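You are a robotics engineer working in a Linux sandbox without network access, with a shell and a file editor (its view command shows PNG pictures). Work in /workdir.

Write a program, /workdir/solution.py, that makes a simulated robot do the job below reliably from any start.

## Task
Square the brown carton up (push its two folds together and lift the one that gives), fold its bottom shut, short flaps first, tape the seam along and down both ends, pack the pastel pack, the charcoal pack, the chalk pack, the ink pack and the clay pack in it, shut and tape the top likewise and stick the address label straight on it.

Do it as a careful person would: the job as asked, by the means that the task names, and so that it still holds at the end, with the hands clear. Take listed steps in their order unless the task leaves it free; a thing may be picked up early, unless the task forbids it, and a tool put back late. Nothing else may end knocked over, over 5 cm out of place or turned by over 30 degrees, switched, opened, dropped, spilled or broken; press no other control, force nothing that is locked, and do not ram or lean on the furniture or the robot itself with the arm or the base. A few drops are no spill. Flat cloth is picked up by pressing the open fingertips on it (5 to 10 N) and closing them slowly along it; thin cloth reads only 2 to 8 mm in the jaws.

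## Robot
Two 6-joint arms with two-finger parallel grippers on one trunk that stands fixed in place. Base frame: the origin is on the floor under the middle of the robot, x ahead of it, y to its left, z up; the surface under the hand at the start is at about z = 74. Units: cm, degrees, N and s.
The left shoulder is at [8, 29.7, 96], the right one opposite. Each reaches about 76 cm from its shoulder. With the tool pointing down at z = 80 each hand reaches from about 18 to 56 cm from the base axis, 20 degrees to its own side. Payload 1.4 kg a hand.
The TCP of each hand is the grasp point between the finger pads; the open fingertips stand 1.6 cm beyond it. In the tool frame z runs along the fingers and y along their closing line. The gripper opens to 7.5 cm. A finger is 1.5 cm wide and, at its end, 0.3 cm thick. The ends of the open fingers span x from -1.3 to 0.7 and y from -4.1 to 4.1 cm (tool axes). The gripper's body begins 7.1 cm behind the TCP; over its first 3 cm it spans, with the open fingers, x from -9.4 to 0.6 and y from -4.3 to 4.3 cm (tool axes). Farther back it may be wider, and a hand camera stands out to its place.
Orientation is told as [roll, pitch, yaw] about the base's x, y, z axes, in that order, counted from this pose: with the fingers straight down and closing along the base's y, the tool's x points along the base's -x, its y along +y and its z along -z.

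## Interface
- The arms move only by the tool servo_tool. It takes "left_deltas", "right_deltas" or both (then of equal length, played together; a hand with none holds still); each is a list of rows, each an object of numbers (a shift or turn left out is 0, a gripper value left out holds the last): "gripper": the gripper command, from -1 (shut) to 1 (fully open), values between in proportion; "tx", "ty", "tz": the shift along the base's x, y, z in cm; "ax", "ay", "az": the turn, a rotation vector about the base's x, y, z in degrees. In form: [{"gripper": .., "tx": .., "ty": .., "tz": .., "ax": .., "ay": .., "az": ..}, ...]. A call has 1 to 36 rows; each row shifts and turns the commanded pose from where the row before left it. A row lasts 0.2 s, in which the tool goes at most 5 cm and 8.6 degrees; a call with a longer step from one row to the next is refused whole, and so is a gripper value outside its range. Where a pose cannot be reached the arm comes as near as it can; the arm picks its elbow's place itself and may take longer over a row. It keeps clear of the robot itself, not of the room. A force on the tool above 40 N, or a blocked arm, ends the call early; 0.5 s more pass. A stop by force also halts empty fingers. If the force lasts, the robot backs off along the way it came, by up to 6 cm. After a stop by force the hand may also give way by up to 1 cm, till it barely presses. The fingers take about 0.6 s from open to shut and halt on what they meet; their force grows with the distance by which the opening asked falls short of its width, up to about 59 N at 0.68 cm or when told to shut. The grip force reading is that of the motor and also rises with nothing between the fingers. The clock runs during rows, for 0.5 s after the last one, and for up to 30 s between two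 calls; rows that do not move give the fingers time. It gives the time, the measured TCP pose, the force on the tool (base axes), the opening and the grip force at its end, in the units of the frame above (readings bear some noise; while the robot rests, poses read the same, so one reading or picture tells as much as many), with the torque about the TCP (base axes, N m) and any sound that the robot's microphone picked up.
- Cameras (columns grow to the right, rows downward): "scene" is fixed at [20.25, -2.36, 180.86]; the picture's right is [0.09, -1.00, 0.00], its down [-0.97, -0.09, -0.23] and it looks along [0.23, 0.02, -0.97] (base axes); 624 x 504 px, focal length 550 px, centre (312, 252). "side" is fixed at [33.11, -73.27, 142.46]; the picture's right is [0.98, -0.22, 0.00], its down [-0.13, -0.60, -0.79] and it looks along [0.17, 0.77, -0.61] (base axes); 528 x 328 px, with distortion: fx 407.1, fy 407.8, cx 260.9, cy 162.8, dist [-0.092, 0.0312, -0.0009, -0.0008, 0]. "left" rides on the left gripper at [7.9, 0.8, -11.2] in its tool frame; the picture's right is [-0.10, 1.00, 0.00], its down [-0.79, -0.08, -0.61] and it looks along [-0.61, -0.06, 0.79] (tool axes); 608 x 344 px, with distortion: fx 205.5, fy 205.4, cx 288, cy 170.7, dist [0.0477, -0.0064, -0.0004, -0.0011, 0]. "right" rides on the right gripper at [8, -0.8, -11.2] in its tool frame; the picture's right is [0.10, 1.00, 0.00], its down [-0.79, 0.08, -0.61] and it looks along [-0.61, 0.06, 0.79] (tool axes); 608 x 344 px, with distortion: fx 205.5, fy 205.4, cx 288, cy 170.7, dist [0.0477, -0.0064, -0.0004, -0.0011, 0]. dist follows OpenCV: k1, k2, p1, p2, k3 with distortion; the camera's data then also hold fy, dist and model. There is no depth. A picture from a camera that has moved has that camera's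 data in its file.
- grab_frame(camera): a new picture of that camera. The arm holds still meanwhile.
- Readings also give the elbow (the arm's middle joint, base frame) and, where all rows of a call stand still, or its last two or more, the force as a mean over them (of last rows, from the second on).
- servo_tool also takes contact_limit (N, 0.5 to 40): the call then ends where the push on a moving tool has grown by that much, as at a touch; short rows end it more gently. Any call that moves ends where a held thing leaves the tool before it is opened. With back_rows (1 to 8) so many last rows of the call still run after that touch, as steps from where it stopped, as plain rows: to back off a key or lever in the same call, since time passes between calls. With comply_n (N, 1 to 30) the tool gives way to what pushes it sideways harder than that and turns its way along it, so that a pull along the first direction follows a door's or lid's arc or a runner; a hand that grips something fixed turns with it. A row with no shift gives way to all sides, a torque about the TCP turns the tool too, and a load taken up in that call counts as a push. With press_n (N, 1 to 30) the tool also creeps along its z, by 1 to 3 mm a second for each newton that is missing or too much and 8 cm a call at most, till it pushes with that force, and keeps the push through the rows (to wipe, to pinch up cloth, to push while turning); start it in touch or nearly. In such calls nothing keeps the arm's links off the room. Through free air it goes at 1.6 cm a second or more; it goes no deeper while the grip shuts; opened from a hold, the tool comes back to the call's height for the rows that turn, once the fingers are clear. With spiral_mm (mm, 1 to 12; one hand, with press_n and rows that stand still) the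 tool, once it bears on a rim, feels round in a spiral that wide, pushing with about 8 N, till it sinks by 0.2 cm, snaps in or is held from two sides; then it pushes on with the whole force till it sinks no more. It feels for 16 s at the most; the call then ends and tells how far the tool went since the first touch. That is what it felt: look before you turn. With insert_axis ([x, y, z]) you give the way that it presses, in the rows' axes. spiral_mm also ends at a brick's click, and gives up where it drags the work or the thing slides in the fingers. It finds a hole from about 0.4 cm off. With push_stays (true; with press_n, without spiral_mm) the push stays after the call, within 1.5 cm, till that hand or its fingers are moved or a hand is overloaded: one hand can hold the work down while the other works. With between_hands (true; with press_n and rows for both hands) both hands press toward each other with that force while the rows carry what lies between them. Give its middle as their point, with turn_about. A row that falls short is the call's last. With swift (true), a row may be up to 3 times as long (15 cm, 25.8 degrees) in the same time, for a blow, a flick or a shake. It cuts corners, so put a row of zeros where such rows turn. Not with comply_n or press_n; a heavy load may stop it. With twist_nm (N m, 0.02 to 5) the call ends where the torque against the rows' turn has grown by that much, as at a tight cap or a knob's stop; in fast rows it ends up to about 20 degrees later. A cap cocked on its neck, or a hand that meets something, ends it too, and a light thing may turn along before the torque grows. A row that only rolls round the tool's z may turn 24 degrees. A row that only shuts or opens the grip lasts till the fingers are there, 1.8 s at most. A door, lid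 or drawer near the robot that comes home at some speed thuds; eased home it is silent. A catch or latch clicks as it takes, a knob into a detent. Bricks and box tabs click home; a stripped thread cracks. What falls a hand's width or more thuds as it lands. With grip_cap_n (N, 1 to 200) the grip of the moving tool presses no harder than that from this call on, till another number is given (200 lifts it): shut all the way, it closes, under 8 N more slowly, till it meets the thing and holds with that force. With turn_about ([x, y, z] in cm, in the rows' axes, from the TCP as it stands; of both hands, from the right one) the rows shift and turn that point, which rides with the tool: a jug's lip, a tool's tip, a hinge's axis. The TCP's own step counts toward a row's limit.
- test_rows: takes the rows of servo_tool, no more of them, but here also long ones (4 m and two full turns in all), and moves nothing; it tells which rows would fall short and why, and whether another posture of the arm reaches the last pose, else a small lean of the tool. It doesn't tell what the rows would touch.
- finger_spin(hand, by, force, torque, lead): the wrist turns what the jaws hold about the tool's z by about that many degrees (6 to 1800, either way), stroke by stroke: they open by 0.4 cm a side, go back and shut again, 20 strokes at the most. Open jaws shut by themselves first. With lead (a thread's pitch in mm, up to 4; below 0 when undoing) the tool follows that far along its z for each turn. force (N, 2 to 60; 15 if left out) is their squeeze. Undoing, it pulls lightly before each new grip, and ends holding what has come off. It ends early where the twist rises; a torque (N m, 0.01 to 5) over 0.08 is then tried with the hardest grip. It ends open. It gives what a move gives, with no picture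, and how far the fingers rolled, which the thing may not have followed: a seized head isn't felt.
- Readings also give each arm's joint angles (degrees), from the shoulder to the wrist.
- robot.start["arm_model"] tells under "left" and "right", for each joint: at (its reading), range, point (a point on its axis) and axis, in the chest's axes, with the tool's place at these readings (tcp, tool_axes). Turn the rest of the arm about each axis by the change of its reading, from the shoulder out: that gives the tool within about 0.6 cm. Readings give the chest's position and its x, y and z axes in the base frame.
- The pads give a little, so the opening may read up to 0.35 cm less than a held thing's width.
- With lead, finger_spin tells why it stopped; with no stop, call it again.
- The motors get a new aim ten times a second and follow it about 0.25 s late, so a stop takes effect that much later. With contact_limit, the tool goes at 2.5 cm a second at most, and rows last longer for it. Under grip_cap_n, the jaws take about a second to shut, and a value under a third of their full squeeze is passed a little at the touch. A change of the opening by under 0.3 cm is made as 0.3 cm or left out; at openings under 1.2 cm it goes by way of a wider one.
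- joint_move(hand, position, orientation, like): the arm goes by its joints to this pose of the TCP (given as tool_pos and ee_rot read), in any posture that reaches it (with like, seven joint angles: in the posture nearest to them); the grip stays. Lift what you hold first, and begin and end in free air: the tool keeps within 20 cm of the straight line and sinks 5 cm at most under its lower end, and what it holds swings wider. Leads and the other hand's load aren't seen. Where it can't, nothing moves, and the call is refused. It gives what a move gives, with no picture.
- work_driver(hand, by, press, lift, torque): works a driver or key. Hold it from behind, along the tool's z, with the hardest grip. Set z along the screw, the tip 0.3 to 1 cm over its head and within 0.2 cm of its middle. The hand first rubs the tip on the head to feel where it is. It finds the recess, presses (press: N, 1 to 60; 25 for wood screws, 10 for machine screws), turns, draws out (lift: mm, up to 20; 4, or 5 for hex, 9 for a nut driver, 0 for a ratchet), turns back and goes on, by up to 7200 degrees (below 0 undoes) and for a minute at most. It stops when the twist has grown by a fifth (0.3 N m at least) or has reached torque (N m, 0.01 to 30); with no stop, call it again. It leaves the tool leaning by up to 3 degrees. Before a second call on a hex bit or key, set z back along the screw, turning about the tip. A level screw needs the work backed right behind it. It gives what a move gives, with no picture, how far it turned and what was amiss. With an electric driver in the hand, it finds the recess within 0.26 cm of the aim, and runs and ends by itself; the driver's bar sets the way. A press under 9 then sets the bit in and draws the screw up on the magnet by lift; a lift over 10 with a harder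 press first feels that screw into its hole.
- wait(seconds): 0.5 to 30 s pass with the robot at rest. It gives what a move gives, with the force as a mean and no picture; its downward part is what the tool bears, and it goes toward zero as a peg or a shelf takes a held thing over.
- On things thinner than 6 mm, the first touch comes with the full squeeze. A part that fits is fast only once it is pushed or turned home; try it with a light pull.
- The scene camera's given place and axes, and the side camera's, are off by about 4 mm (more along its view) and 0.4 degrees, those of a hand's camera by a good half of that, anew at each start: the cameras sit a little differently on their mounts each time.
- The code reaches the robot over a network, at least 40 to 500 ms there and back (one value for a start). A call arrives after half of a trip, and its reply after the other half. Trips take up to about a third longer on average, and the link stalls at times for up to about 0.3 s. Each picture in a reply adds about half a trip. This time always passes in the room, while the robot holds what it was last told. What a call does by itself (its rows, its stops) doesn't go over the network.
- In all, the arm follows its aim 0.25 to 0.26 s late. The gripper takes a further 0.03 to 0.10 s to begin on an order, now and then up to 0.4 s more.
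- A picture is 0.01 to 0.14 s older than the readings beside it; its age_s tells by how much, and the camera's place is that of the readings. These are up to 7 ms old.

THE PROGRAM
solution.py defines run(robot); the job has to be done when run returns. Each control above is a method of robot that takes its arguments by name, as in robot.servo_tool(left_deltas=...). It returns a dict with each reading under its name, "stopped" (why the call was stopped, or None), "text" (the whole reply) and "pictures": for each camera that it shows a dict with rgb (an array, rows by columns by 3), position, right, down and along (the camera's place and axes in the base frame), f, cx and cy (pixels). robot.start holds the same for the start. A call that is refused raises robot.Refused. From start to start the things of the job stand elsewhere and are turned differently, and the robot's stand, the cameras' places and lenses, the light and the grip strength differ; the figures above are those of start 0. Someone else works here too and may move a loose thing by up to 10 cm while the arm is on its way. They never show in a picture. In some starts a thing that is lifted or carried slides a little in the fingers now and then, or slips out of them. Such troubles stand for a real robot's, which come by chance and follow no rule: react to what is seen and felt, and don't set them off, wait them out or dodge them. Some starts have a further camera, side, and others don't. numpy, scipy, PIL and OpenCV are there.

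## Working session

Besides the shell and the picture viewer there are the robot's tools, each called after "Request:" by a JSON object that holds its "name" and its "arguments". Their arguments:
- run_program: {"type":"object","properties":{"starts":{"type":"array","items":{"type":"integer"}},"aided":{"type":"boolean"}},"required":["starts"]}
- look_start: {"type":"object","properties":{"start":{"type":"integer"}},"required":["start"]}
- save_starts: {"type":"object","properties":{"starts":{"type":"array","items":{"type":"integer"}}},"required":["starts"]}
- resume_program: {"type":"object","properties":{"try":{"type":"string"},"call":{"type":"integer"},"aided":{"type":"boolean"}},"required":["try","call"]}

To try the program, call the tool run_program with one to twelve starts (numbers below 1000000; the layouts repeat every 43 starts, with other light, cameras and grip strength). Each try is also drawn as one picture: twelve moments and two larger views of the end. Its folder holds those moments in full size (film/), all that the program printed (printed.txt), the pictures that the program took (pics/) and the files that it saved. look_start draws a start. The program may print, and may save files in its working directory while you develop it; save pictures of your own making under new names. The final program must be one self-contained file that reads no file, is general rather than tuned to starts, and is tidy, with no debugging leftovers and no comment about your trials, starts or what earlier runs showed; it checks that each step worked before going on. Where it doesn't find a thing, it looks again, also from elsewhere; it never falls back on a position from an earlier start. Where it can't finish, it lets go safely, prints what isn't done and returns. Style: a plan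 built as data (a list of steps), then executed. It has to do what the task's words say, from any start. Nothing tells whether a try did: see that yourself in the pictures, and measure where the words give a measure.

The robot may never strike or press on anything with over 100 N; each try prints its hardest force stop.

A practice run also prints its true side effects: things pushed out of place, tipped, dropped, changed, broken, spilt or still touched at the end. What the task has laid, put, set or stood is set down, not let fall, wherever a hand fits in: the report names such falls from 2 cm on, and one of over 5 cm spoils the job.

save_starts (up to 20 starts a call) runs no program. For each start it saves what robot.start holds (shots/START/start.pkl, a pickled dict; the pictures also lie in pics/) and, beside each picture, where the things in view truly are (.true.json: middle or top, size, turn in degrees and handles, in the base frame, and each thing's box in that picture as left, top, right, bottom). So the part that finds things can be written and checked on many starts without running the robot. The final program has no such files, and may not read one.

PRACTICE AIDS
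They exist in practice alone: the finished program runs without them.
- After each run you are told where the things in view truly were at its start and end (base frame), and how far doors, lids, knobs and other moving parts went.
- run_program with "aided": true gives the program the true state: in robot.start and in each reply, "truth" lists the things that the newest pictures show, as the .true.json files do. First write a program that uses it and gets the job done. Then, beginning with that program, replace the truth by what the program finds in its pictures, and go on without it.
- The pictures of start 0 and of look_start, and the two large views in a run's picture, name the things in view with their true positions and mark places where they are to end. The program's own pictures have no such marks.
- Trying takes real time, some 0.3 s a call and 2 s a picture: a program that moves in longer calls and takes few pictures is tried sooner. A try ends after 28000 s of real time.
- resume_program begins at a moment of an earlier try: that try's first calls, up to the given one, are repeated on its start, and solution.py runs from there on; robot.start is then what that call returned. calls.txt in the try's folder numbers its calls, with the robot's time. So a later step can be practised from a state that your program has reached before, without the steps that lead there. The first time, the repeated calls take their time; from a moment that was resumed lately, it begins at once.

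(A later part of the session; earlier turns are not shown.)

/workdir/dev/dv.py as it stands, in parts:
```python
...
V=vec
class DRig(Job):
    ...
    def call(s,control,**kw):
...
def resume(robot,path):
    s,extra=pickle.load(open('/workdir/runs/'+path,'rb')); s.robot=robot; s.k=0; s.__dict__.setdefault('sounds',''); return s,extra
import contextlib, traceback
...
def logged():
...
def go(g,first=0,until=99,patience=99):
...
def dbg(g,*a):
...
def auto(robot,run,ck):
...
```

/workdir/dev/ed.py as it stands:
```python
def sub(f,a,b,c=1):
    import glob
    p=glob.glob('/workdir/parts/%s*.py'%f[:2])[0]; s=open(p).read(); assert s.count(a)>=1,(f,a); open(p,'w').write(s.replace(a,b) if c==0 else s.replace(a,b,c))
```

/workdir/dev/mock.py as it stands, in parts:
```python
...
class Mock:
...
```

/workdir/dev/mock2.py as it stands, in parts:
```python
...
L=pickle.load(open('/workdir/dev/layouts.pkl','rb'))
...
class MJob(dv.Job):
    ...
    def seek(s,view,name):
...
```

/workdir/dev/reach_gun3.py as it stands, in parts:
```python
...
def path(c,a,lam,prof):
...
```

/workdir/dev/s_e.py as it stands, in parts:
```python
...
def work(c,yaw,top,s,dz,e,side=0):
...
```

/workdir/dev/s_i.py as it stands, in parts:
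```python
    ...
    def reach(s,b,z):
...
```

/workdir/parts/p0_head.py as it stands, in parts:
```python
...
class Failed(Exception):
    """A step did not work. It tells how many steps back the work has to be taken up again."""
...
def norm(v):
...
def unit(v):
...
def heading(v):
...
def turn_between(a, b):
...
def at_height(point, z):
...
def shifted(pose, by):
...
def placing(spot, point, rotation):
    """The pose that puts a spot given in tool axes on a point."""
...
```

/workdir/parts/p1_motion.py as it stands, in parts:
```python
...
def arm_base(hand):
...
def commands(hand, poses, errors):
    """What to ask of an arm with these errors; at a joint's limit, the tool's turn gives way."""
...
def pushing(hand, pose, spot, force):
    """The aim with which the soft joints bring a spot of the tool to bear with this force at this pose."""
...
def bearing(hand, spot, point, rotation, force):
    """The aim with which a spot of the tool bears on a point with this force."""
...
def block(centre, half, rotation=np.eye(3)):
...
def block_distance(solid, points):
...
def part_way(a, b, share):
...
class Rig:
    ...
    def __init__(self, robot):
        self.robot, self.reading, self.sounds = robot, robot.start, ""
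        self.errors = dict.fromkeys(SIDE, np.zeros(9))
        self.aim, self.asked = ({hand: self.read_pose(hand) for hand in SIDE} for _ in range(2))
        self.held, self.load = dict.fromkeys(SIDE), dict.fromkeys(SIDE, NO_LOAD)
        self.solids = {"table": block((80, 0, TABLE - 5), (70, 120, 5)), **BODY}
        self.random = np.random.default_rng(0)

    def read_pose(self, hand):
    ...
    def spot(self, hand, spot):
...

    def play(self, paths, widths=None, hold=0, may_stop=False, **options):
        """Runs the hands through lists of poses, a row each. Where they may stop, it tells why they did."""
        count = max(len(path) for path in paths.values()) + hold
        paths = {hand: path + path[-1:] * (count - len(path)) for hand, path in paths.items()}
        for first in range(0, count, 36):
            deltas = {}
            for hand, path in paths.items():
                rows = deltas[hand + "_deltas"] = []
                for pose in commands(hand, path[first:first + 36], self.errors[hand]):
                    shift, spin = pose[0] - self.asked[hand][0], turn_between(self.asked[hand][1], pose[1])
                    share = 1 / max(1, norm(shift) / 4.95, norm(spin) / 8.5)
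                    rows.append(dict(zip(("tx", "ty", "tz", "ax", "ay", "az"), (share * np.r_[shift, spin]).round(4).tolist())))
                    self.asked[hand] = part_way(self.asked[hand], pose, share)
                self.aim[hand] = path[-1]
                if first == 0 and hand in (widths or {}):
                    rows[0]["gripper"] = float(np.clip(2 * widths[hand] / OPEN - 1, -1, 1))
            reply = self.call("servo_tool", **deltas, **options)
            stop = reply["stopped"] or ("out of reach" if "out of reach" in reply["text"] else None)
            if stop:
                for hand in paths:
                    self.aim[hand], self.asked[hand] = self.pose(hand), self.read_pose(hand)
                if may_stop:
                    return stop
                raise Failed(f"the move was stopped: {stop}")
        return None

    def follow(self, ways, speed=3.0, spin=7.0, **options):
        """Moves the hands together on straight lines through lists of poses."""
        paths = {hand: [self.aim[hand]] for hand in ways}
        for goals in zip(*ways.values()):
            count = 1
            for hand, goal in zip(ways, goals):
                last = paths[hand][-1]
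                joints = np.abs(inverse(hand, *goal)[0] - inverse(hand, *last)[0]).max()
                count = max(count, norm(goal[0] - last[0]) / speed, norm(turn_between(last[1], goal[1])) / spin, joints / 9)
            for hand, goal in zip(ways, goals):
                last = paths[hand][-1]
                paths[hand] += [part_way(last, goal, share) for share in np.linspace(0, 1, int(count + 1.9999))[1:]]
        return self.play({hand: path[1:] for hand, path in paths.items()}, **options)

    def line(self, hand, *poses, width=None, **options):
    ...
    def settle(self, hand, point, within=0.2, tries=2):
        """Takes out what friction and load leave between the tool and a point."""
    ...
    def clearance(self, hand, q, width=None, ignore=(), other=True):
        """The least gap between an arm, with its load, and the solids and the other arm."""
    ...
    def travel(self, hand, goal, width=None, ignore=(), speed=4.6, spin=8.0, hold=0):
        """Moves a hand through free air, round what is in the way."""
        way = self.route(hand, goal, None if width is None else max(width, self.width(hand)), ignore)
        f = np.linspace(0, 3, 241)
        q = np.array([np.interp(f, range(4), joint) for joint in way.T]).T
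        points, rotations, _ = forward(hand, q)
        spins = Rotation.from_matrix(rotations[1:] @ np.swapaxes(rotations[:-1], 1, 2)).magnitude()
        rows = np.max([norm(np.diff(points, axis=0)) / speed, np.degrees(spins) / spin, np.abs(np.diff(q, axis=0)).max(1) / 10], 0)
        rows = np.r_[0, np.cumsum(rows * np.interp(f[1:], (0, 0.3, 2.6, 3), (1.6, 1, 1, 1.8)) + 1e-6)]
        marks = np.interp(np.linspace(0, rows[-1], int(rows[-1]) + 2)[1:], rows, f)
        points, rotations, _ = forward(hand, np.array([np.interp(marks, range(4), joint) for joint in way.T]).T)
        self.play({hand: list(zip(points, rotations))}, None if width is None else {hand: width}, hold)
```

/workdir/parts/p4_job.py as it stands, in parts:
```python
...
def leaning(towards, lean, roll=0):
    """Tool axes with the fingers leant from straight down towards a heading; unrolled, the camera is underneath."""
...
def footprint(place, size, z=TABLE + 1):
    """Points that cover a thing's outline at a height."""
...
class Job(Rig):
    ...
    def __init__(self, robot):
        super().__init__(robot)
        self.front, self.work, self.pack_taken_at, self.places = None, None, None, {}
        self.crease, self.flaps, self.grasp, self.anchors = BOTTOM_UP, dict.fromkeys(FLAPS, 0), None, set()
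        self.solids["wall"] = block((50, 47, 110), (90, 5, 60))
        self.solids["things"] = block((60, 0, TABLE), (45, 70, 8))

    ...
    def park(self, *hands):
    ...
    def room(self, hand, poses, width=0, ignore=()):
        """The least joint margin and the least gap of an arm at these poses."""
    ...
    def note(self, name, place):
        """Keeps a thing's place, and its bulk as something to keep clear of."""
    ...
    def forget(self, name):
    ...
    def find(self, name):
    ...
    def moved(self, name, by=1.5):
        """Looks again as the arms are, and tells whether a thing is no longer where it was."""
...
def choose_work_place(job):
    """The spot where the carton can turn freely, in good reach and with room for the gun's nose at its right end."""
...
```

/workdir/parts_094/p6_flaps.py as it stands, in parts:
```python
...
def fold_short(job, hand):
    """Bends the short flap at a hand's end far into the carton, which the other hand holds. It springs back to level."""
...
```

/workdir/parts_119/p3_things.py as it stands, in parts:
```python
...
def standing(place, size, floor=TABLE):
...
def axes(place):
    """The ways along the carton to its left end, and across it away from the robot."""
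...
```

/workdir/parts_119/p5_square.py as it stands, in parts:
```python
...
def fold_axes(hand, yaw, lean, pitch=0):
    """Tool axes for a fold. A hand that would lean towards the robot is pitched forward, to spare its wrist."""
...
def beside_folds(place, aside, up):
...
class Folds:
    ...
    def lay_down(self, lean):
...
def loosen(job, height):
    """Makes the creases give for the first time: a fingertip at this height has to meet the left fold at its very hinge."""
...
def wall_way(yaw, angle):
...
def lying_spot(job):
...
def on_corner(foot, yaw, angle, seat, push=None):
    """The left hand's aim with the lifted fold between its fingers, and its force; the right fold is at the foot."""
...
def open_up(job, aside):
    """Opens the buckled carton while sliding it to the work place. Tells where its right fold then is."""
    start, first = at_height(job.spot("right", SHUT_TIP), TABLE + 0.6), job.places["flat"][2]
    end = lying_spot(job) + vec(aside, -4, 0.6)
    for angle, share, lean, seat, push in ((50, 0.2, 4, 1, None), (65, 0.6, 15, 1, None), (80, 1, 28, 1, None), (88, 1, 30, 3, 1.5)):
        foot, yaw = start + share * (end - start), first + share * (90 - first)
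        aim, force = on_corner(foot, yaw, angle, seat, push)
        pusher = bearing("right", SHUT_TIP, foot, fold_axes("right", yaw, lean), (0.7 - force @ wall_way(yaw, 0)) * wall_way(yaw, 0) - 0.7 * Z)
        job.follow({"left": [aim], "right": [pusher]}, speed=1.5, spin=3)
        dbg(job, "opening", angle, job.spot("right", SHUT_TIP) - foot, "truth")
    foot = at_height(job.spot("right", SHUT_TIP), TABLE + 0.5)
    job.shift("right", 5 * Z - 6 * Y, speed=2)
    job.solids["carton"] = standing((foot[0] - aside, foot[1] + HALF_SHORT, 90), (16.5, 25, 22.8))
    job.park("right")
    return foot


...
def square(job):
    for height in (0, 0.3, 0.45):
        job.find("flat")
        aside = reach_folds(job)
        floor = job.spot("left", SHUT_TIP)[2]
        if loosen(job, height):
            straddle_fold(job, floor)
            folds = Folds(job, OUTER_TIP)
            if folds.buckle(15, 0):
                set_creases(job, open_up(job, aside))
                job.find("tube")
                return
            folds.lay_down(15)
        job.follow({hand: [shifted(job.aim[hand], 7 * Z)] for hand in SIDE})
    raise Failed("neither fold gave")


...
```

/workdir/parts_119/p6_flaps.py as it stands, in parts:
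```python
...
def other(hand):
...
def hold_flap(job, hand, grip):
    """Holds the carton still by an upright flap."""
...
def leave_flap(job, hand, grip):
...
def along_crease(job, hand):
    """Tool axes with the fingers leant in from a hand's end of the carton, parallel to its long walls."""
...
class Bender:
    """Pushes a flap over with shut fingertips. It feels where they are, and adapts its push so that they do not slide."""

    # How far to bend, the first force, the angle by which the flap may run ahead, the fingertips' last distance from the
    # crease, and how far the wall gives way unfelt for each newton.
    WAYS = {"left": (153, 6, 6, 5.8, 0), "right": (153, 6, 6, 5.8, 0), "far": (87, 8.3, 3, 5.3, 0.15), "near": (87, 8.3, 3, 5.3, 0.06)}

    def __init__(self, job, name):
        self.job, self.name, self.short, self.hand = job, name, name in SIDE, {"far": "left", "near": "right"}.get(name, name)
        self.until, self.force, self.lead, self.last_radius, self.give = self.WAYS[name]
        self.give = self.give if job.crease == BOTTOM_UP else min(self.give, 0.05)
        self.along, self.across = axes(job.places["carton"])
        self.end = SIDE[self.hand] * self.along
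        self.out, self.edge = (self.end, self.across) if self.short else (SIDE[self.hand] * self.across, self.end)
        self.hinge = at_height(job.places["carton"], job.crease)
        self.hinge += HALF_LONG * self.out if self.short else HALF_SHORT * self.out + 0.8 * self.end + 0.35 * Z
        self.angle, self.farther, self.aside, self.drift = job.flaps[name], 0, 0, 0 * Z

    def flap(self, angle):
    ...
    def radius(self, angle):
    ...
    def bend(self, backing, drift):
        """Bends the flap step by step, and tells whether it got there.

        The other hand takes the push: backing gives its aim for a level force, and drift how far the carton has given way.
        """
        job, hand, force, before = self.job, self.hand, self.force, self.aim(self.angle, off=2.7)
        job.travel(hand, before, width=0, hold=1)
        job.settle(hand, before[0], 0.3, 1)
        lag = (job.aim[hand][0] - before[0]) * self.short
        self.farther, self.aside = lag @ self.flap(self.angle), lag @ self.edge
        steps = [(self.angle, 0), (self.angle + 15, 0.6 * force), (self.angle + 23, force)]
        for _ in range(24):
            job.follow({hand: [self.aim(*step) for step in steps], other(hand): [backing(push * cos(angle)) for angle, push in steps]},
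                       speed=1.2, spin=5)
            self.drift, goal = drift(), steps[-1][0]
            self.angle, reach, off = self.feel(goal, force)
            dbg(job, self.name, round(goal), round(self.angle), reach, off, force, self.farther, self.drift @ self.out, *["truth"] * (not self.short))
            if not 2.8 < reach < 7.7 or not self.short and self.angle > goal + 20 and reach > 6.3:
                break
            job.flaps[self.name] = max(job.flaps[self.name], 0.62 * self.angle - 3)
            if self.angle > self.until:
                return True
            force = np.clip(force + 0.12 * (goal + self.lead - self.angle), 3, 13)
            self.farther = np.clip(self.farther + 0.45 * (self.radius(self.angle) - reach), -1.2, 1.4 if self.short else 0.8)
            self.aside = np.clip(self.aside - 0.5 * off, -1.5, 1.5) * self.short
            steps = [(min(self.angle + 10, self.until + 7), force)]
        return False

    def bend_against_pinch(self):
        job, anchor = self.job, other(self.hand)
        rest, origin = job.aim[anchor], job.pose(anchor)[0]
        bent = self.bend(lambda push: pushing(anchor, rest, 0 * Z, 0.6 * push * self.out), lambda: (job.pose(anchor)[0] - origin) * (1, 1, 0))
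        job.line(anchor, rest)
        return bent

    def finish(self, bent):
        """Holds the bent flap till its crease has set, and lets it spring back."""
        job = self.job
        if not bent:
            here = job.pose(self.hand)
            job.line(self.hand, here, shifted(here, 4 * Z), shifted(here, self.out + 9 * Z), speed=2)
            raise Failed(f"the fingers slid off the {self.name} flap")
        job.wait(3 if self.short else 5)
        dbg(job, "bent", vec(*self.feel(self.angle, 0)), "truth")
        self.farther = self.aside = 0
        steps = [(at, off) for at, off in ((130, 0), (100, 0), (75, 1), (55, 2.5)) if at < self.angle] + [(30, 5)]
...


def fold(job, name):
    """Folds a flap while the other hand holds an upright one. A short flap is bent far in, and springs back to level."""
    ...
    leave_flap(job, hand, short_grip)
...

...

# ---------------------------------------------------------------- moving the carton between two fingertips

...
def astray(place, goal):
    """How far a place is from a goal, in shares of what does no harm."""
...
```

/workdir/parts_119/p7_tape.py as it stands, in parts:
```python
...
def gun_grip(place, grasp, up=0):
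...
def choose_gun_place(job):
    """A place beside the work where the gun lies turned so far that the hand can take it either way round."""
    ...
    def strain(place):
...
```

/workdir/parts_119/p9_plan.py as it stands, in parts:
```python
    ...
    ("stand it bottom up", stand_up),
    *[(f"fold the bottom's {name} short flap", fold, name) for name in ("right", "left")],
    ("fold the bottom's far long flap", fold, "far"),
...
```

Request:
{"name": "run_program", "arguments": {"starts": [22]}}

```text
start 22: the program ran to its end; ended at 23 s after 11 calls; force stops 0; side effects: none; picture: runs/120_start22/film.png
truly, at the start (base frame, cm): brown carton middle [35.5, 5.5, 74.2], turned -90.0 degrees; pastel pack middle [24.1, 23.5, 75.2], turned 131.0 degrees; brown carton inside top [31.0, 5.5, 81.8], turned -90.0 degrees; charcoal pack middle [53.8, 21.8, 75.1], turned -26.0 degrees; chalk pack middle [35.7, 27.8, 75.4], turned 88.0 degrees; ink pack middle [48.2, 38.8, 76.0], turned 148.0 degrees; clay pack middle [52.0, 4.6, 75.2], turned 174.0 degrees; address label middle [59.5, -21.0, 81.5], turned -90.0 degrees; red tape gun middle [37.4, -29.6, 76.9], turned 2.0 degrees; yellow t-shirt middle [43.1, -52.8, 77.2], its own corners (two of the hem, then the upper outer ends) [[43.9, -64.4, 74.2], [46.4, -50.5, 74.1], [38.4, -51.8, 74.1], [45.9, -56.8, 76.3]], the middle of its top edge [42.1, -60.8, 77.8], 20% lying open; brown carton left bottom flap middle [27.0, 9.0, 74.8], turned to 0.0 degrees (shut 90.0, open 0.0); brown carton left wall middle [35.5, 9.0, 74.8], turned to 2.0 degrees (shut 90.0, open 0.0); brown carton front bottom flap middle [26.6, 5.5, 74.2], turned to 0.0 degrees (shut 90.0, open 0.0); brown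 carton left top flap middle [44.0, 9.0, 74.8], turned to 0.0 degrees (shut 90.0, open 0.0); brown carton front top flap middle [44.4, 5.5, 74.2], turned to 0.0 degrees (shut 90.0, open 0.0); brown carton right bottom flap middle [27.0, -13.0, 74.4], turned to -0.0 degrees (shut 90.0, open 0.0)
truly, at the end (base frame, cm): brown carton middle [35.5, 5.5, 74.2], turned -90.0 degrees; pastel pack middle [24.1, 23.5, 75.2], turned 131.0 degrees; brown carton inside top [31.1, 5.5, 81.8], turned -90.0 degrees; charcoal pack middle [53.8, 21.8, 75.1], turned -26.0 degrees; chalk pack middle [35.7, 27.8, 75.4], turned 88.0 degrees; ink pack middle [48.2, 38.8, 76.0], turned 148.0 degrees; clay pack middle [52.0, 4.6, 75.2], turned 174.0 degrees; address label middle [59.5, -21.0, 81.5], turned -90.0 degrees; brown carton back wall middle [35.5, -9.5, 75.1], turned to 178.0 degrees (shut 90.0, open 0.0); brown carton back top flap middle [44.3, -9.5, 75.1], turned to 0.0 degrees (shut 90.0, open 0.0); brown carton back bottom flap middle [26.6, -9.5, 75.1], turned to 0.0 degrees (shut 90.0, open 0.0); brown carton front top flap middle [44.4, 5.5, 74.2], turned to 0.0 degrees (shut 90.0, open 0.0); brown carton left wall middle [35.5, 9.0, 74.8], turned to 2.0 degrees (shut 90.0, open 0.0); brown carton front bottom flap middle [26.6, 5.5, 74.2], turned to 0.0 degrees (shut 90.0, open 0.0); brown carton left top flap middle [44.0, 9.0, 74.8], turned to 0.0 degrees (shut 90.0, open 0.0); red tape gun middle [37.4, -29.6, 76.9], turned 2.0 degrees
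truly, parts that move: brown carton left bottom flap turns from 90 (shut) to 0 (open) degrees: 0 at the start, 0 to 0 on the way, 0 at the end; brown carton left wall turns from 90 (shut) to 0 (open) degrees: 2 at the start, 2 to 2 on the way, 2 at the end; brown carton front bottom flap turns from 90 (shut) to 0 (open) degrees: 0 at the start, 0 to 0 on the way, 0 at the end; brown carton left top flap turns from 90 (shut) to 0 (open) degrees: 0 at the start, 0 to 0 on the way, 0 at the end; brown carton front top flap turns from 90 (shut) to 0 (open) degrees: 0 at the start, 0 to 0 on the way, 0 at the end; brown carton right bottom flap turns from 90 (shut) to 0 (open) degrees: -0 at the start, -0 to -0 on the way, 0 at the end; brown carton back wall turns from 90 (shut) to 0 (open) degrees: 178 at the start, 178 to 178 on the way, 178 at the end; brown carton right wall turns from 90 (shut) to 0 (open) degrees: 2 at the start, 2 to 2 on the way, 2 at the end
```

```bash
cd /workdir; cat runs/120_start22/log.txt | cut -c1-330
```

```text
[2] pressing r t5.2 p[38.3 -7.9 76.7] e[0.3 0.1 1.7] r[ 0. -0.  1.] m26 F[ 0.5 -0.6  7.2] w0.0
   !! [4] ['left hand out of reach, approached as far as the arm can: row 6 (row 6: joint 4 at its end (1 is at the shoulder); short by 1.4 cm and 0.0 degrees)']
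clock: 8.6
left_tool_pos: [35.9, 24.4, 102.31]
left_ee_rot: [-1.0, -3.1, 0.2]
left_force: [-2.9, -0.3, -2.0]
left_moment: [-0.06, -0.13, 0.02]
left_width: 0.0
left_finger_force: 44.2
left_joint angles: [9.0, 14.7, 0.0, 77.7, 84.4, 89.5, 9.2]
left_elbow: [14.61, 28.6, 121.5]
left hand out of reach, approached as far as the arm can: row 6 (row 6: joint 4 at its end (1 is at the shoulder); short by 1.4 cm and 0.0 degrees)
right_tool_pos: [38.3, -7.85, 76.71]
right_ee_rot: [0.4, -0.5, 0.4]
right_force: [0.0, -0.9, 8.1]
right_moment: [0.0, 0.01, 0.06]
right_width: 0.0
right_finger_force: 44.2
right_joint angles: [31.1, 46.7, 0.0, 89.0, 43.7, 89.9, 30.7]
right_elbow: [24.09, -19.01, 114.11]
left joints allow a turn about the tool's z of: [130.0, -110.0]
right joints allow a turn about the tool's z of: [80.0, -150.0]
chest position: [-0.01, -0.01, 96.01]
chest axes: [[1.0, 0.0, 0.0001], [0.0, 1
[4] after r t8.6 p[38.3 -7.9 76.7] e[0.3 0.1 1.7] r[ 0. -0.  0.] m26 F[ 0.  -0.9  8.1] w0.0
[4] after l t8.6 p[ 35.9  24.4 102.3] e[ 0.9 -0.6 10.3] r[-1. -3.  0.] m24 F[-2.9 -0.3 -2. ] w0.0
[5] waited r t10.3 p[38.3 -7.9 76.7] e[0.3 0.1 1.7] r[ 0. -0.  0.] m26 F[-0.5  0.   7.9] w0.0
[6] zero rows r t12.2 p[38.3 -7.9 76.7] e[0.3 0.1 1.7] r[ 0. -0.  0.] m26 F[-0.5 -0.8  7.7] w0.0
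[6] 3 down l t12.2 p[35.  24.6 99.8] e[ 0.  -0.4  7.8] r[-0. -0.  0.] m24 F[ 1.3 -0.4  0.9] w0.0
[7] 4 up r t14.3 p[37.3 -8.5 77.7] e[-0.7 -0.5  2.7] r[-1.  2.  0.] m26 F[ 0.  -0.8 -1.9] w0.0
[8] pressing r t16.2 p[39.1 -7.3 77.2] e[1.1 0.7 2.2] r[ 1. -2.  0.] m26 F[ 0.1 -1.   1.1] w0.0
   !! [9] ['right hand out of reach, approached as far as the arm can: row 12 (row 12: joint 6 at its end (1 is at the shoulder); short by 0.1 cm and 8.0 degrees)']
clock: 19.3
left_tool_pos: [35.02, 24.59, 99.72]
left_ee_rot: [-0.5, 0.0, 0.2]
left_force: [0.5, -0.4, 0.9]
left_moment: [-0.03, 0.01, -0.01]
left_width: 0.0
left_finger_force: 44.3
left_joint angles: [9.0, 14.7, 0.0, 84.1, 81.2, 89.5, 9.1]
left_elbow: [14.61, 28.6, 121.5]
right_tool_pos: [38.41, -7.72, 77.04]
right_ee_rot: [-0.5, -1.5, -86.4]
right_force: [0.3, -1.2, 8.1]
right_moment: [-0.02, 0.03, 0.08]
right_width: 0.0
right_finger_force: 44.3
right_joint angles: [29.2, 37.4, 0.0, 105.2, 38.
[9] turned r t19.3 p[38.4 -7.7 77. ] e[0.4 0.3 2. ] r[ -2.  -1. -86.] m26 F[ 0.3 -1.2  8.1] w0.0
[10] waited r t21.0 p[38.4 -7.7 77. ] e[0.4 0.3 2. ] r[ -2.  -1. -87.] m26 F[ 0.2 -1.   6.6] w0.0
[11] 4 up r t23.1 p[38.  -8.1 79. ] e[-0.  -0.1  4. ] r[ -2.  -1. -88.] m26 F[ 0.7 -0.7 -1.9] w0.0
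```

```bash
cd /workdir/dev; export OMP_NUM_THREADS=1; cat > t3.py <<'E'
from mock2 import *
for n in range(40):
    m=Mock(n); g=MJob(m); g.bad={}; g.front,so,P=L[n]; g.solids.update(so); g.forget('things')
    for k,p in P.items(): g.note(k,p.copy())
    g.places['gun home'],g.work=g.places['gun'],dv.choose_work_place(g)
    rest=dv.choose_gun_place(g); g.note('gun',rest)
    def best(place):
        o=[]
        for aside in np.arange(-3.5,3.6,0.5):
            r=[g.room(h,[p,shifted(p,4*Z)],0,('table','carton')) for h,p in dv.beside_folds(place,aside,0).items()]
            o.append((sum(min(j,10)/3+2*min(gp,1.2) for j,gp in r)-0.15*abs(aside),aside,V(*r[0],*r[1])))
        return max(o,key=lambda x:x[0])
    b=best(P['flat']); std=V(dv.lying_spot(g)[0],-4,90); s=best(std)
    gp={k:round(block_distance(v,np.vstack([footprint(std,(37.5,25)),footprint(std,(37.5,12))])).min(),1) for k,v in g.solids.items() if not k.startswith(('table','carton','body'))}
    print(n,'f%d'%g.front,P['flat'].round().astype(int),'%.1f'%b[0],b[2].round(1) if b[0]<10.8 else '','| std x%.0f %.1f'%(std[0],s[0]),s[2].round(1) if s[0]<10.8 else '',{k:float(v) for k,v in gp.items() if v<1})
E
python3 t3.py
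```

```text
0 f27 [ 42  -4 109] 10.9  | std x40 9.8 [27.7  0.6 25.   3.5] {}
1 f22 [37 -2 92] 11.2  | std x40 9.1 [36.4 -0.  33.4  1.2] {}
2 f17 [36  0 94] 11.5  | std x40 9.4 [37.1  3.6 34.1  0.2] {'chalk': 0.1}
3 f17 [ 33  -2 112] 5.7 [24.2 -1.4 23.4  3.3] | std x40 11.5  {}
4 f21 [40 -2 90] 11.5  | std x40 11.5  {}
5 f18 [36 -2 90] 11.5  | std x40 11.5  {'ink': -0.6}
6 f23 [ 43  -2 100] 11.4  | std x40 11.5  {}
7 f22 [39 -2 86] 11.5  | std x40 11.5  {}
8 f18 [31 -3 78] 9.7 [38.8  0.4 41.2  1.3] | std x40 11.1  {}
9 f22 [ 35   2 103] 9.8 [44.7  0.7 23.2  3.1] | std x40 9.5 [37.7  3.3 34.7  0.2] {}
10 f33 [51  3 91] 9.9 [12.2  1.1  6.4  2.8] | std x42 9.2 [40.2  3.  37.1  0.3] {'gun nose': -0.3}
11 f22 [39 -1 94] 11.4  | std x40 9.5 [27.7  3.6 25.   0.5] {}
12 f33 [45 -2 88] 11.5  | std x44 11.5  {}
13 f23 [40 -2 90] 8.6 [42.5 -0.  38.6  2.2] | std x40 8.3 [36.4 -0.4 33.4  1.2] {}
14 f22 [40 -2 90] 11.5  | std x40 11.5  {}
15 f22 [40 -2 90] 11.3  | std x40 11.5  {}
16 f32 [50 -2 90] 7.3 [6.3 0.9 3.5 1.2] | std x42 3.2 [36.4  0.4 33.4 -2. ] {'gun roll 60': -0.2, 'gun roll 120': -1.0, 'gun nose': -0.9}
17 f22 [ 39   0 111] 11.5  | std x40 11.5  {}
18 f17 [35 11 68] 11.3  | std x40 11.5  {}
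19 f22 [40 -2 90] 11.5  | std x40 11.5  {}
20 f32 [51  3 92] 10.3 [17.6  1.1  7.8  3.4] | std x42 9.5 [23.9  3.6 21.3  0.5] {}
21 f22 [ 37   6 104] 11.5  | std x40 10.0 [27.7  3.6 25.   0.7] {'gun nose': 0.9}
22 f18 [36 -2 90] 11.5  | std x40 11.2  {'clay': -1.0}
23 f23 [ 37   3 103] 9.1 [41.8  0.  25.8  3.1] | std x40 9.5 [37.7  1.7 34.7  0.2] {}
24 f18 [37  8 99] 8.7 [45.1 -0.  17.7  2.7] | std x40 11.5  {'gun nose': 0.8}
25 f23 [35 -3 94] 10.6 [47.5  1.  34.6  3.5] | std x40 11.5  {'chalk': 0.5}
26 f33 [50 -2 90] 10.9  | std x44 9.5 [35.2  0.4 32.2  2. ] {}
27 f18 [35 -2 93] 10.7 [39.7  1.1 51.2  2.9] | std x40 9.1 [31.4  0.2 28.6  1.2] {}
28 f33 [47 -3 96] 9.7 [37.6  0.6 20.6  3.5] | std x43 11.0  {}
29 f22 [41 -1 95] 9.4 [33.   0.4 17.6  3. ] | std x40 11.5  {}
30 f22 [40 -2 90] 8.1 [45.  -0.2 40.9  1.9] | std x40 7.9 [31.4 -0.4 28.6  1.2] {}
31 f28 [44 -3 91] 11.3  | std x40 10.9  {}
32 f22 [ 38  -3 102] 11.0  | std x40 11.5  {'chalk': -0.5}
33 f22 [46  2 93] 11.5  | std x40 9.5 [27.7  3.6 25.   0.5] {}
34 f17 [39  2 90] 11.5  | std x40 11.5  {'gun nose': 0.6}
35 f18 [36 -2 90] 8.5 [46.5 -0.  50.6  2.4] | std x40 10.5 [33.9  1.1 31.   0.9] {}
36 f17 [36 -2 90] 11.5  | std x40 11.1  {}
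37 f15 [26 -3 77] 6.9 [50.5  1.6 25.3 -1.1] | std x38 11.5  {'chalk': -0.9}
38 f23 [ 40  -3 101] 9.6 [41.9  0.5 32.5  3.5] | std x40 11.5  {}
39 f22 [ 34  -4 100] 11.5  | std x40 11.5  {'chalk': -0.7}
```

```bash
cd /workdir/dev; export OMP_NUM_THREADS=1; cat > e.py <<'E'
from ed import sub
import glob
sub('p5','''def reach_folds(job):
    """Sets the shut fingertips on the table beside the two folds. Tells how far from their middle they are."""
    def mark(aside):
        rooms = [job.room(hand, [pose, shifted(pose, 4 * Z)], 0, ("table", "carton"))
                 for hand, pose in beside_folds(job.places["flat"], aside, 0).items()]
        return sum(min(joints, 10) / 3 + 2 * min(gap, 1.2) for joints, gap in rooms) - 0.15 * abs(aside)

    for _ in range(3):
        aside = max(np.arange(-3.5, 3.6, 0.5), key=mark)
''','''def fold_room(job, place, *ignore):
    """How cramped the hands are at the folds of the flat carton, and how far from their middle that is least."""
    def cramp(aside):
        rooms = [job.room(hand, [pose, shifted(pose, 4 * Z)], 0, ("table", "carton", *ignore))
                 for hand, pose in beside_folds(place, aside, 0).items()]
        return sum(max(15 - joints, 0) / 3 + 3 * max(1.6 - gap, 0) for joints, gap in rooms) + 0.3 * abs(aside), aside

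    return min(cramp(aside) for aside in (-3, -1.5, 0, 1.5, 3))


def cheapest(options, cost, further):
    """The option with the least sum of two costs; the further one is slow, and worked out only where it can matter."""
    best, least = None, np.inf
    for value, option in sorted(((cost(option), option) for option in options), key=lambda item: item[0]):
        if value < least and (total := value + further(option)) < least:
            best, least = option, total
    return best


def choose_flat_place(job, *ignore):
    """The place where the flat carton lies clear of the other things, with room for the hands at both its folds."""
    def cost(place):
        outline = np.vstack([footprint(place, (37.5, wide)) for wide in (12, 25)])
        return (0.15 * norm((place - job.places["flat"]) * (1, 1, 0.3)) + 0.1 * norm((place - (job.work[0], 0, 90)) * (1, 0.7, 0.5))
                + max(0, job.front + 11 - place[0]) + 3 * max(0, 1.5 - job.gap(outline, "carton", "body", *ignore, *PACKS))
                + max(0, -min(block_distance(job.solids[name], outline).min() for name in PACKS)))

    places = [job.places["flat"]] + [vec(x, y, yaw) for x in range(34, 48, 2) for y in range(-9, 6, 2) for yaw in (84, 91, 98)]
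    return cheapest(places, cost, lambda place: fold_room(job, place, *ignore)[0])


def slide_flat(job):
    """Slides the flat carton under two fingertips, where its folds are hard to get at."""
    def tips(place, up=0):
        points = {hand: on(place, (11 * side, aside, 1.2 + up), TABLE) for hand, side in SIDE.items()}
        return {hand: placing(TIP, point, leaning(heading(point - arm_base(hand)), 18)) for hand, point in points.items()}

    def press(place, push):
        job.follow({hand: [pushing(hand, pose, TIP, push - 5 * Z)] for hand, pose in tips(place).items()}, speed=1, hold=1)

    for _ in range(3):
        place = job.find("flat")
        goal, aside = choose_flat_place(job), np.clip(place[0] - 39, -6, 7)
        dbg(job, "flat goal", place, goal, vec(*fold_room(job, place)), vec(*fold_room(job, goal)))
        if fold_room(job, place)[0] < fold_room(job, goal)[0] + 1.2 and astray(place, goal) < 2:
            return
        for hand, pose in tips(place, 4).items():
            job.travel(hand, pose, width=0, hold=1)
        if not job.moved("flat"):
            job.follow({hand: [pose] for hand, pose in tips(place).items()}, speed=1)
            press(place, 0 * Z)
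            press(goal, 2 * unit(at_height(goal - place, 0) + 1e-6 * X))
            job.follow({hand: [job.pose(hand), shifted(job.pose(hand), 5 * Z)] for hand in SIDE}, speed=1.5)
            job.note("flat", goal)
            job.park(*SIDE)
            view = job.view()
            for name in PACKS:
                job.seek(view, name)


def reach_folds(job):
    """Sets the shut fingertips on the table beside the two folds. Tells how far from their middle they are."""
    for _ in range(3):
        aside = fold_room(job, job.places["flat"])[1]
''')
sub('p5','aside, mark(aside), [job','aside, fold_room(job, job.places["flat"])[0], [job')
sub('p7','''for solid in (job.solids["carton"], lying)])''','''for solid in in_the_way])''')
sub('p7','''    best, least, lying = None, np.inf, block(lying_spot(job) - 6 * Y, (12.5, 12, 16))
    places = [vec(x, y, yaw) for x in range(20, 54, 2) for y in range(-52, -24, 2) for yaw in range(25, 95, 7)]
    for value, place in sorted(((cost(place), place) for place in places), key=lambda item: item[0]):
        if value < least and value + strain(place) < least:
            best, least = place, value + strain(place)
    dbg(job, "gun place", best, least, cost(best))
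    return best
''','''    flat = choose_flat_place(job, "gun")
    in_the_way = (job.solids["carton"], standing(flat, (37.5, 25, 1.2)), standing(flat, (41, 14, 6)), block(lying_spot(job) - 6 * Y, (12.5, 12, 16)))
    return cheapest([vec(x, y, yaw) for x in range(20, 54, 2) for y in range(-52, -24, 2) for yaw in range(25, 95, 7)], cost, strain)
''')
E
python3 e.py; cat > t3.py <<'E'
from mock2 import *
for n in range(40):
    m=Mock(n); g=MJob(m); g.bad={}; g.front,so,P=L[n]; g.solids.update(so); g.forget('things')
    for k,p in P.items(): g.note(k,p.copy())
    g.places['gun home'],g.work=g.places['gun'],dv.choose_work_place(g)
    t=time.time(); rest=dv.choose_gun_place(g); g.note('gun',rest); t1=time.time()
    goal=dv.choose_flat_place(g); a,b=dv.fold_room(g,P['flat']),dv.fold_room(g,goal)
    gp={k:round(block_distance(v,np.vstack([footprint(goal,(37.5,25)),footprint(goal,(37.5,12))])).min(),1) for k,v in g.solids.items() if not k.startswith(('table','carton','body'))}
    rooms=[g.room("right", [dv.gun_grip(rest, grasp, up) for up in (0, 8)], 6, ("table", "gun")) for grasp in (dv.PLAIN, dv.REVERSED)]
    print(n,'f%d'%g.front,'gun',rest.astype(int),np.min(rooms,0).round(),P['flat'].round().astype(int),'%.1f'%a[0],'stay' if a[0]<b[0]+1.2 and dv.astray(P['flat'],goal)<2 else '-> %s %.1f'%(goal.astype(int),b[0]),{k:float(v) for k,v in gp.items() if v<.5},'%.1f %.1f'%(t1-t,time.time()-t1))
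E
python3 t3.py
```

```text
0 f27 gun [ 32 -48  46] [30.  3.] [ 42  -4 109] 2.4 -> [46 -3 91] 0.0 {} 0.6 0.4
1 f22 gun [ 30 -44  39] [19.  2.] [37 -2 92] 0.9 stay {} 0.4 0.2
2 f17 gun [ 24 -48  53] [33.  2.] [36  0 94] 0.0 stay {} 0.3 0.1
3 f17 gun [ 28 -44  32] [14.  2.] [ 33  -2 112] 11.4 -> [36 -1 98] 0.0 {} 0.3 0.1
4 f21 gun [ 28 -44  32] [14.  3.] [40 -2 90] 0.5 stay {} 0.3 0.1
5 f18 gun [ 28 -44  32] [14.  3.] [36 -2 90] 0.0 stay {} 0.3 0.1
6 f23 gun [ 28 -46  46] [33.  3.] [ 43  -2 100] 0.4 stay {} 0.3 0.1
7 f22 gun [ 28 -44  32] [14.  3.] [39 -2 86] 0.0 stay {} 0.3 0.1
8 f18 gun [ 22 -52  53] [24.  3.] [31 -3 78] 5.0 -> [34 -5 91] 0.0 {} 0.5 0.3
9 f22 gun [ 30 -42  39] [15.  3.] [ 35   2 103] 3.7 -> [38  1 91] 0.0 {} 0.3 0.1
10 f33 gun [ 36 -48  53] [32.  3.] [51  3 91] 5.2 -> [46 -3 91] 0.0 {} 0.5 0.3
11 f22 gun [ 26 -46  53] [38.  3.] [39 -1 94] 0.0 stay {} 0.3 0.1
12 f33 gun [ 42 -46  46] [15.  2.] [45 -2 88] 0.0 stay {} 0.3 0.1
13 f23 gun [ 28 -48  53] [38.  3.] [40 -2 90] 5.8 -> [38 -3 98] 0.0 {} 0.5 0.4
14 f22 gun [ 28 -44  39] [22.  3.] [40 -2 90] 0.4 stay {} 0.3 0.1
15 f22 gun [ 28 -46  46] [33.  3.] [40 -2 90] 0.4 stay {} 0.3 0.1
16 f32 gun [ 28 -40  39] [14.  1.] [50 -2 90] 9.3 -> [44  5 91] 4.2 {'pastel': -1.0, 'chalk': -1.0} 1.8 0.9
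17 f22 gun [ 30 -44  39] [19.  2.] [ 39   0 111] 0.0 -> [40 -1 91] 0.0 {} 0.3 0.1
18 f17 gun [ 24 -48  74] [12.  2.] [35 11 68] 0.5 -> [38  5 84] 0.0 {} 0.4 0.1
19 f22 gun [ 30 -44  39] [19.  2.] [40 -2 90] 0.0 stay {} 0.2 0.1
20 f32 gun [ 36 -42  46] [15.  3.] [51  3 92] 3.7 -> [46  1 91] 0.0 {} 0.3 0.1
21 f22 gun [ 26 -44  60] [34.  2.] [ 37   6 104] 0.0 stay {} 0.2 0.1
22 f18 gun [ 22 -52  60] [16.  2.] [36 -2 90] 0.0 stay {} 0.3 0.1
23 f23 gun [ 30 -42  39] [15.  3.] [ 37   3 103] 4.8 -> [40  1 91] 0.0 {} 0.3 0.1
24 f18 gun [ 24 -46  67] [24.  1.] [37  8 99] 5.7 -> [38  5 91] 0.0 {} 0.3 0.1
25 f23 gun [ 28 -48  46] [36.  3.] [35 -3 94] 4.1 -> [38 -5 91] 0.0 {} 0.3 0.2
26 f33 gun [ 38 -52  53] [29.  2.] [50 -2 90] 4.2 -> [46 -7 91] 0.0 {} 0.4 0.2
27 f18 gun [ 22 -50  53] [27.  1.] [35 -2 93] 2.7 -> [34 -5 91] 0.0 {} 0.5 0.4
28 f33 gun [ 36 -52  46] [30.  3.] [47 -3 96] 4.1 -> [46 -9 91] 0.0 {} 0.5 0.3
29 f22 gun [ 28 -46  46] [33.  3.] [41 -1 95] 4.8 -> [44 -3 91] 0.0 {} 0.4 0.3
30 f22 gun [ 24 -52  60] [19.  3.] [40 -2 90] 7.9 -> [38 -7 91] 0.0 {} 0.7 0.5
31 f28 gun [ 32 -46  46] [27.  3.] [44 -3 91] 0.4 stay {} 0.4 0.2
32 f22 gun [ 26 -48  60] [29.  2.] [ 38  -3 102] 2.0 -> [40 -1 91] 0.0 {} 0.3 0.1
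33 f22 gun [ 26 -44  53] [36.  2.] [46  2 93] 0.4 stay {} 0.3 0.1
34 f17 gun [ 24 -46  67] [24.  1.] [39  2 90] 0.0 stay {} 0.3 0.1
35 f18 gun [ 24 -48  53] [33.  2.] [36 -2 90] 6.4 -> [40 -3 84] 0.2 {} 0.6 0.4
36 f17 gun [ 24 -48  53] [33.  2.] [36 -2 90] 0.0 stay {} 0.3 0.1
37 f15 gun [ 22 -52  60] [16.  2.] [26 -3 77] 8.2 -> [34 -5 84] 0.0 {'chalk': 0.2} 0.3 0.1
38 f23 gun [ 28 -44  32] [14.  3.] [ 40  -3 101] 4.3 -> [42 -3 91] 0.0 {} 0.3 0.2
39 f22 gun [ 26 -48  46] [40.  3.] [ 34  -4 100] 0.0 stay {} 0.3 0.1
```

```bash
cd /workdir/dev; export OMP_NUM_THREADS=1; cat > e.py <<'E'
from ed import sub
import glob
# ---- play
s=open(glob.glob('/workdir/parts/p1*')[0]).read()
a=s.index('    def play('); b=s.index('    def follow(')
s=s[:a]+'''    def rows(self, hand, path):
        """The rows that lead a hand through poses, and what it has been asked after each."""
        rows, asked = [], [self.asked[hand]]
        for pose in commands(hand, path, self.errors[hand]):
            shift, spin = pose[0] - asked[-1][0], turn_between(asked[-1][1], pose[1])
            share = 1 / max(1, norm(shift) / 4.95, norm(spin) / 8.5)
            rows.append(dict(zip(("tx", "ty", "tz", "ax", "ay", "az"), (share * np.r_[shift, spin]).round(4).tolist())))
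            asked.append(part_way(asked[-1], pose, share))
        return rows, asked[1:]

    def play(self, paths, widths=None, hold=0, may_stop=False, **options):
        """Runs the hands through lists of poses, a row each. Where they may stop, it tells why they did.

        A hand that grazes the edge of its reach goes on from there.
        """
        count, done, lost = max(len(path) for path in paths.values()) + hold, 0, 0
        paths = {hand: path + path[-1:] * (count - len(path)) for hand, path in paths.items()}
        while done < count:
            parts = {hand: self.rows(hand, path[done:done + 36]) for hand, path in paths.items()}
            for hand, width in (widths or {}).items():
                parts[hand][0][0]["gripper"] = float(np.clip(2 * width / OPEN - 1, -1, 1))
            reply = self.call("servo_tool", **{hand + "_deltas": rows for hand, (rows, _) in parts.items()}, **options)
            short = re.search(r"(left|right) hand out of reach.*?row (\\d+):.*?short by ([\\d.]+) cm", reply["text"])
            played, stop = int(short[2]) if short else min(36, count - done), reply["stopped"]
            done += played
            for hand, (_, asked) in parts.items():
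                self.aim[hand], self.asked[hand] = (self.pose(hand), self.read_pose(hand)) if stop else (paths[hand][done - 1], asked[played - 1])
            if short and not stop:
                self.adrift.add(short[1])
                lost += float(short[3]) + 0.2
                stop = "out of reach" if lost > 3 else None
            if stop and not may_stop:
                raise Failed(f"the move was stopped: {stop}")
            if stop:
                return stop
        return None

    def rejoin(self, hand):
        """Brings a hand that has fallen short back to where it was asked to be; it has to be in free air."""
        if hand in self.adrift:
            point, rotation = self.asked[hand]
            self.call("joint_move", hand=hand, position=point.tolist(), like=self.reading[hand + "_joint angles"],
                      orientation=Rotation.from_matrix(rotation @ DOWN).as_euler("xyz", degrees=True).tolist())
            self.adrift.remove(hand)

'''+s[b:]
open(glob.glob('/workdir/parts/p1*')[0],'w').write(s)
sub('p1','''robot, robot.start, ""''','''robot, robot.start, ""
        self.adrift = set()''')
sub('p1','''None if width is None else {hand: width}, hold)
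''','''None if width is None else {hand: width}, hold)
        if self.clearance(hand, way[-1], width, ignore) > 2:
            self.rejoin(hand)
''')
# ---- squaring
sub('p5','''    for angle, share, lean, seat, push in ((50, 0.2, 4, 1, None), (65, 0.6, 15, 1, None), (80, 1, 28, 1, None), (88, 1, 30, 3, 1.5)):
        foot, yaw = start + share * (end - start), first + share * (90 - first)
        aim, force = on_corner(foot, yaw, angle, seat, push)
        pusher = bearing("right", SHUT_TIP, foot, fold_axes("right", yaw, lean), (0.7 - force @ wall_way(yaw, 0)) * wall_way(yaw, 0) - 0.7 * Z)
        job.follow({"left": [aim], "right": [pusher]}, speed=1.5, spin=3)
        dbg(job, "opening", angle, job.spot("right", SHUT_TIP) - foot, "truth")
''','''    lag, lead = 0 * Z, 0 * Z
    for angle, share, lean, up, seat, push in ((50, 0.2, 4, 0.2, 1, None), (65, 0.55, 15, 0.5, 1, None), (74, 0.8, 23, 0.8, 1, None),
                                               (82, 1, 28, 1, 1, None), (88, 1, 30, 1, 3, 1.5)):
        foot, yaw = start + share * (end - start), first + share * (90 - first)
        aim, force = on_corner(foot + 0.7 * lag * (1, 1, 0), yaw, angle, seat, push)
        pusher = bearing("right", SHUT_TIP, foot + up * Z + lead, fold_axes("right", yaw, lean), (0.7 - force @ wall_way(yaw, 0)) * wall_way(yaw, 0) - 0.7 * Z)
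        job.follow({"left": [aim], "right": [pusher]}, speed=1.5, spin=3)
        lag = job.spot("right", SHUT_TIP) - foot - up * Z
        lead = np.clip(lead - lag * (0, 0.3, 0.7), (0, -1, -0.3), (0, 2.5, 1))
        dbg(job, "opening", angle, lag, lead, "truth")
''')
sub('p5','''    foot = at_height(job.spot("right", SHUT_TIP), TABLE + 0.5)
''','''    foot = at_height(job.spot("right", SHUT_TIP), TABLE + 0.5)
    job.line("left", on_corner(foot, 90, 88, 3, 1.5)[0], speed=1.5)
''')
sub('p5','''        job.find("flat")
        aside = reach_folds(job)
        floor = job.spot("left", SHUT_TIP)[2]
        if loosen(job, height):
''','''        slide_flat(job)
        aside = reach_folds(job)
        floor = job.spot("left", SHUT_TIP)[2]
        job.loosened = job.loosened or loosen(job, height)
        if job.loosened:
''')
sub('p5','''            folds.lay_down(15)
''','''            folds.lay_down(15)
            job.loosened = False
''')
sub('p5','''    for height in (0, 0.3, 0.45):
''','''    if "tube" in job.places and job.seek(job.view(), "tube"):
        return
    for height in (0, 0.3, 0.45):
''')
sub('p4','''self.pack_taken_at, self.places = None, None, None, {}''','''self.pack_taken_at, self.loosened, self.places = None, None, None, False, {}''')
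# ---- flaps
s=open(glob.glob('/workdir/parts/p6*')[0]).read()
a=s.index('def fold(job'); b=s.index('# ---------------------------------------------------------------- moving the carton')
s=s[:a]+'''def fold_short(job, name):
    """Bends a short flap far in, so that it springs back to level. The other hand holds an upright flap."""
    anchor = other(name)
    hold_flap(job, anchor, long_grip if anchor == "right" else short_grip)
    leave_flap(job, "left" if name == "left" else None, short_grip)
    bender, rest, origin = Bender(job, name), job.aim[anchor], job.pose(anchor)[0]
    bent = bender.bend(lambda push: pushing(anchor, rest, 0 * Z, 0.6 * push * bender.out), lambda: (job.pose(anchor)[0] - origin) * (1, 1, 0))
    job.line(anchor, rest)
    bender.finish(bent)


def behind_wall(job, hand, force=0, off=0, up=0):
    """The aim with which shut fingers back a long wall at its crease: the left hand's the far one, the right hand's the near one."""
    along, across = axes(job.places["carton"])
    rotation, s, thick = (along_crease(job, hand), -0.5, 1.2) if hand == "left" else (leaning(heading(across) + 30, 36, -69), 1.5, 0.3)
    point = at_height(job.places["carton"], job.crease - 2 + up) + s * along + (HALF_SHORT + thick + off) * SIDE[hand] * across
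    return bearing(hand, FACE, point, rotation, -force * (SIDE[hand] * across + 0.25 * Z))


def fold_long(job, name):
    """Folds a long flap while the other hand backs the opposite wall."""
    hand = "right" if name == "far" else "left"
    leave_flap(job, "right", long_grip)
    job.find("carton")
    for _ in range(3):
        job.travel(hand, behind_wall(job, hand, 0, 2.5, 3), width=0, hold=1)
        if not job.moved("carton"):
            break
    job.line(hand, behind_wall(job, hand, 0, 2), hold=1, speed=1.5)
    job.settle(hand, behind_wall(job, hand, 0, 2)[0], 0.3, 1)
    job.line(hand, behind_wall(job, hand), speed=0.7)
    bender, wall = Bender(job, name), behind_wall(job, hand)[0]
    bent = bender.bend(lambda push: behind_wall(job, hand, 0.8 * push), lambda: (job.pose(hand)[0] - wall) @ bender.out * bender.out)
    job.line(hand, behind_wall(job, hand), behind_wall(job, hand, 0, 3), behind_wall(job, hand, 0, 3, 5))
    bender.finish(bent)


'''+s[b:]
a=s.index('    def bend_against_pinch'); b=s.index('    def finish(')
s=s[:a]+s[b:]
open(glob.glob('/workdir/parts/p6*')[0],'w').write(s)
sub('p6','''    leave_flap(job, "left" if name == "left" else None, short_grip)
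''','''    leave_flap(job, name, short_grip if name == "left" else long_grip)
''')
sub('p6','''    # How far to bend, the first force, the angle by which the flap may run ahead, the fingertips' last distance from the
    # crease, and how far the wall gives way unfelt for each newton.
    WAYS = {"left": (153, 6, 6, 5.8, 0), "right": (153, 6, 6, 5.8, 0), "far": (87, 8.3, 3, 5.3, 0.15), "near": (87, 8.3, 3, 5.3, 0.06)}
''','''    # How far to bend, the first force, the angle by which the flap may run ahead, the fingertips' last distance from the
    # crease, and how far the wall gives way unfelt for each newton.
    WAYS = {"left": (153, 6, 6, 5.8, 0), "right": (153, 6, 6, 5.8, 0), "far": (87, 8.3, 3, 4.7, 0.06), "near": (87, 8.3, 3, 5.2, 0.06)}
''')
sub('p6','''        self.give = self.give if job.crease == BOTTOM_UP else min(self.give, 0.05)
''','')
sub('p6','''            self.farther = np.clip(self.farther + 0.45 * (self.radius(self.angle) - reach), -1.2, 1.4 if self.short else 0.8)
''','''            self.farther = np.clip(self.farther * (1 if self.short else 0.6) + 0.45 * (self.radius(self.angle) - reach), -1.2, 1.4 if self.short else 0.6)
''')
sub('p6','''reach > 6.3:
                break
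''','''reach > 6.3:
                job.flaps[self.name] = max(job.flaps[self.name], 0.62 * goal)
                break
''')
sub('p9','''short flap", fold, name)''','''short flap", fold_short, name)''',0)
for w in ("bottom's","top's"):
    sub('p9','''    ("fold the %s far long flap", fold, "far"),
    ("fold the %s near long flap", fold_last),
'''%(w,w),'''    *[(f"fold the %s {name} long flap", fold_long, name) for name in ("far", "near")],
'''%w)
s=open('dv.py').read()
s=s.replace("s.__dict__.setdefault('sounds',''); return","s.__dict__.setdefault('sounds',''); s.__dict__.setdefault('adrift',set()); s.__dict__.setdefault('loosened',False); s.solids.pop('mount',0); s.solids.pop('mast',0); s.solids.update(BODY); return")
open('dv.py','w').write(s)
E
python3 e.py; cat mock.py; cat > ../solution.py <<'E'
import sys; sys.path.insert(0,'/workdir/dev'); from dv import *
def run(robot):
  with logged():
    g=auto(robot,'118',8); go(g,9,10,patience=0)
E
grep CHECK ../runs/118_start{1,11,13,22}/log.txt | grep -E " 08 "
```

```text
"""kinematic stand-in for the robot: checks row limits, reach and arm-arm gaps"""
from showcol import *
class Mock:
    class Refused(Exception): pass
    def __init__(s,n,pic=None):
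        s.S=shot(n); s.start=s.S; g=Rig(s); s.P={h:g.pose(h) for h in SIDE}; s.w={h:7.5 for h in SIDE}; s.t=0; s.pic=pic; s.calls=0; s.min={}; s.held={}; s.job=None; s.notes=[]
    def reply(s,text='',**k):
        r=dict(clock=round(s.t,1),stopped=None,text=text,truth=[],**k)
        for h in SIDE:
            r.update({h+'_tool_pos':list(s.P[h][0]),h+'_ee_rot':list(Rotation.from_matrix(s.P[h][1]@DOWN.T).as_euler('xyz',degrees=True)),h+'_width':max(s.w[h],s.held.get(h,0)),h+'_force':[0,0,0],h+'_finger_force':0})
        return r
    def wait(s,seconds): s.t+=seconds; return s.reply()
    def grab_frame(s,camera):
        s.t+=0.4; return s.reply(pictures={camera:s.pic if s.pic and camera=='scene' else s.S['pictures'][camera]})
    def servo_tool(s,left_deltas=None,right_deltas=None,**k):
        D={h:d for h,d in(('left',left_deltas),('right',right_deltas)) if d}; n=len(next(iter(D.values()))); assert 1<=n<=36; s.t+=0.8+0.2*n; s.calls+=1
        for i in range(n):
            for h,d in D.items():
                r=d[i]; t=V(r['tx'],r['ty'],r['tz']); a=V(r['ax'],r['ay'],r['az']); assert norm(t)<=5 and norm(a)<=8.6,(t,a)
                P=(s.P[h][0]+t,Rotation.from_rotvec(a,degrees=True).as_matrix()@s.P[h][1]); q,m=inverse(h,*P)
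                if m<-0.05: s.notes.append('REACH %s %s q%s'%(h,P[0].round(),q.round())); return s.reply('out of reach')
                s.P[h]=P
                if 'gripper' in r: s.w[h]=(r['gripper']+1)*3.75
        return s.reply()
../runs/118_start1/log.txt:CHECKPOINT 08 call 163 t 345.8
../runs/118_start11/log.txt:CHECKPOINT 08 call 153 t 322.9
../runs/118_start13/log.txt:CHECKPOINT 08 call 155 t 279.7
../runs/118_start22/log.txt:CHECKPOINT 08 call 162 t 292.8
```

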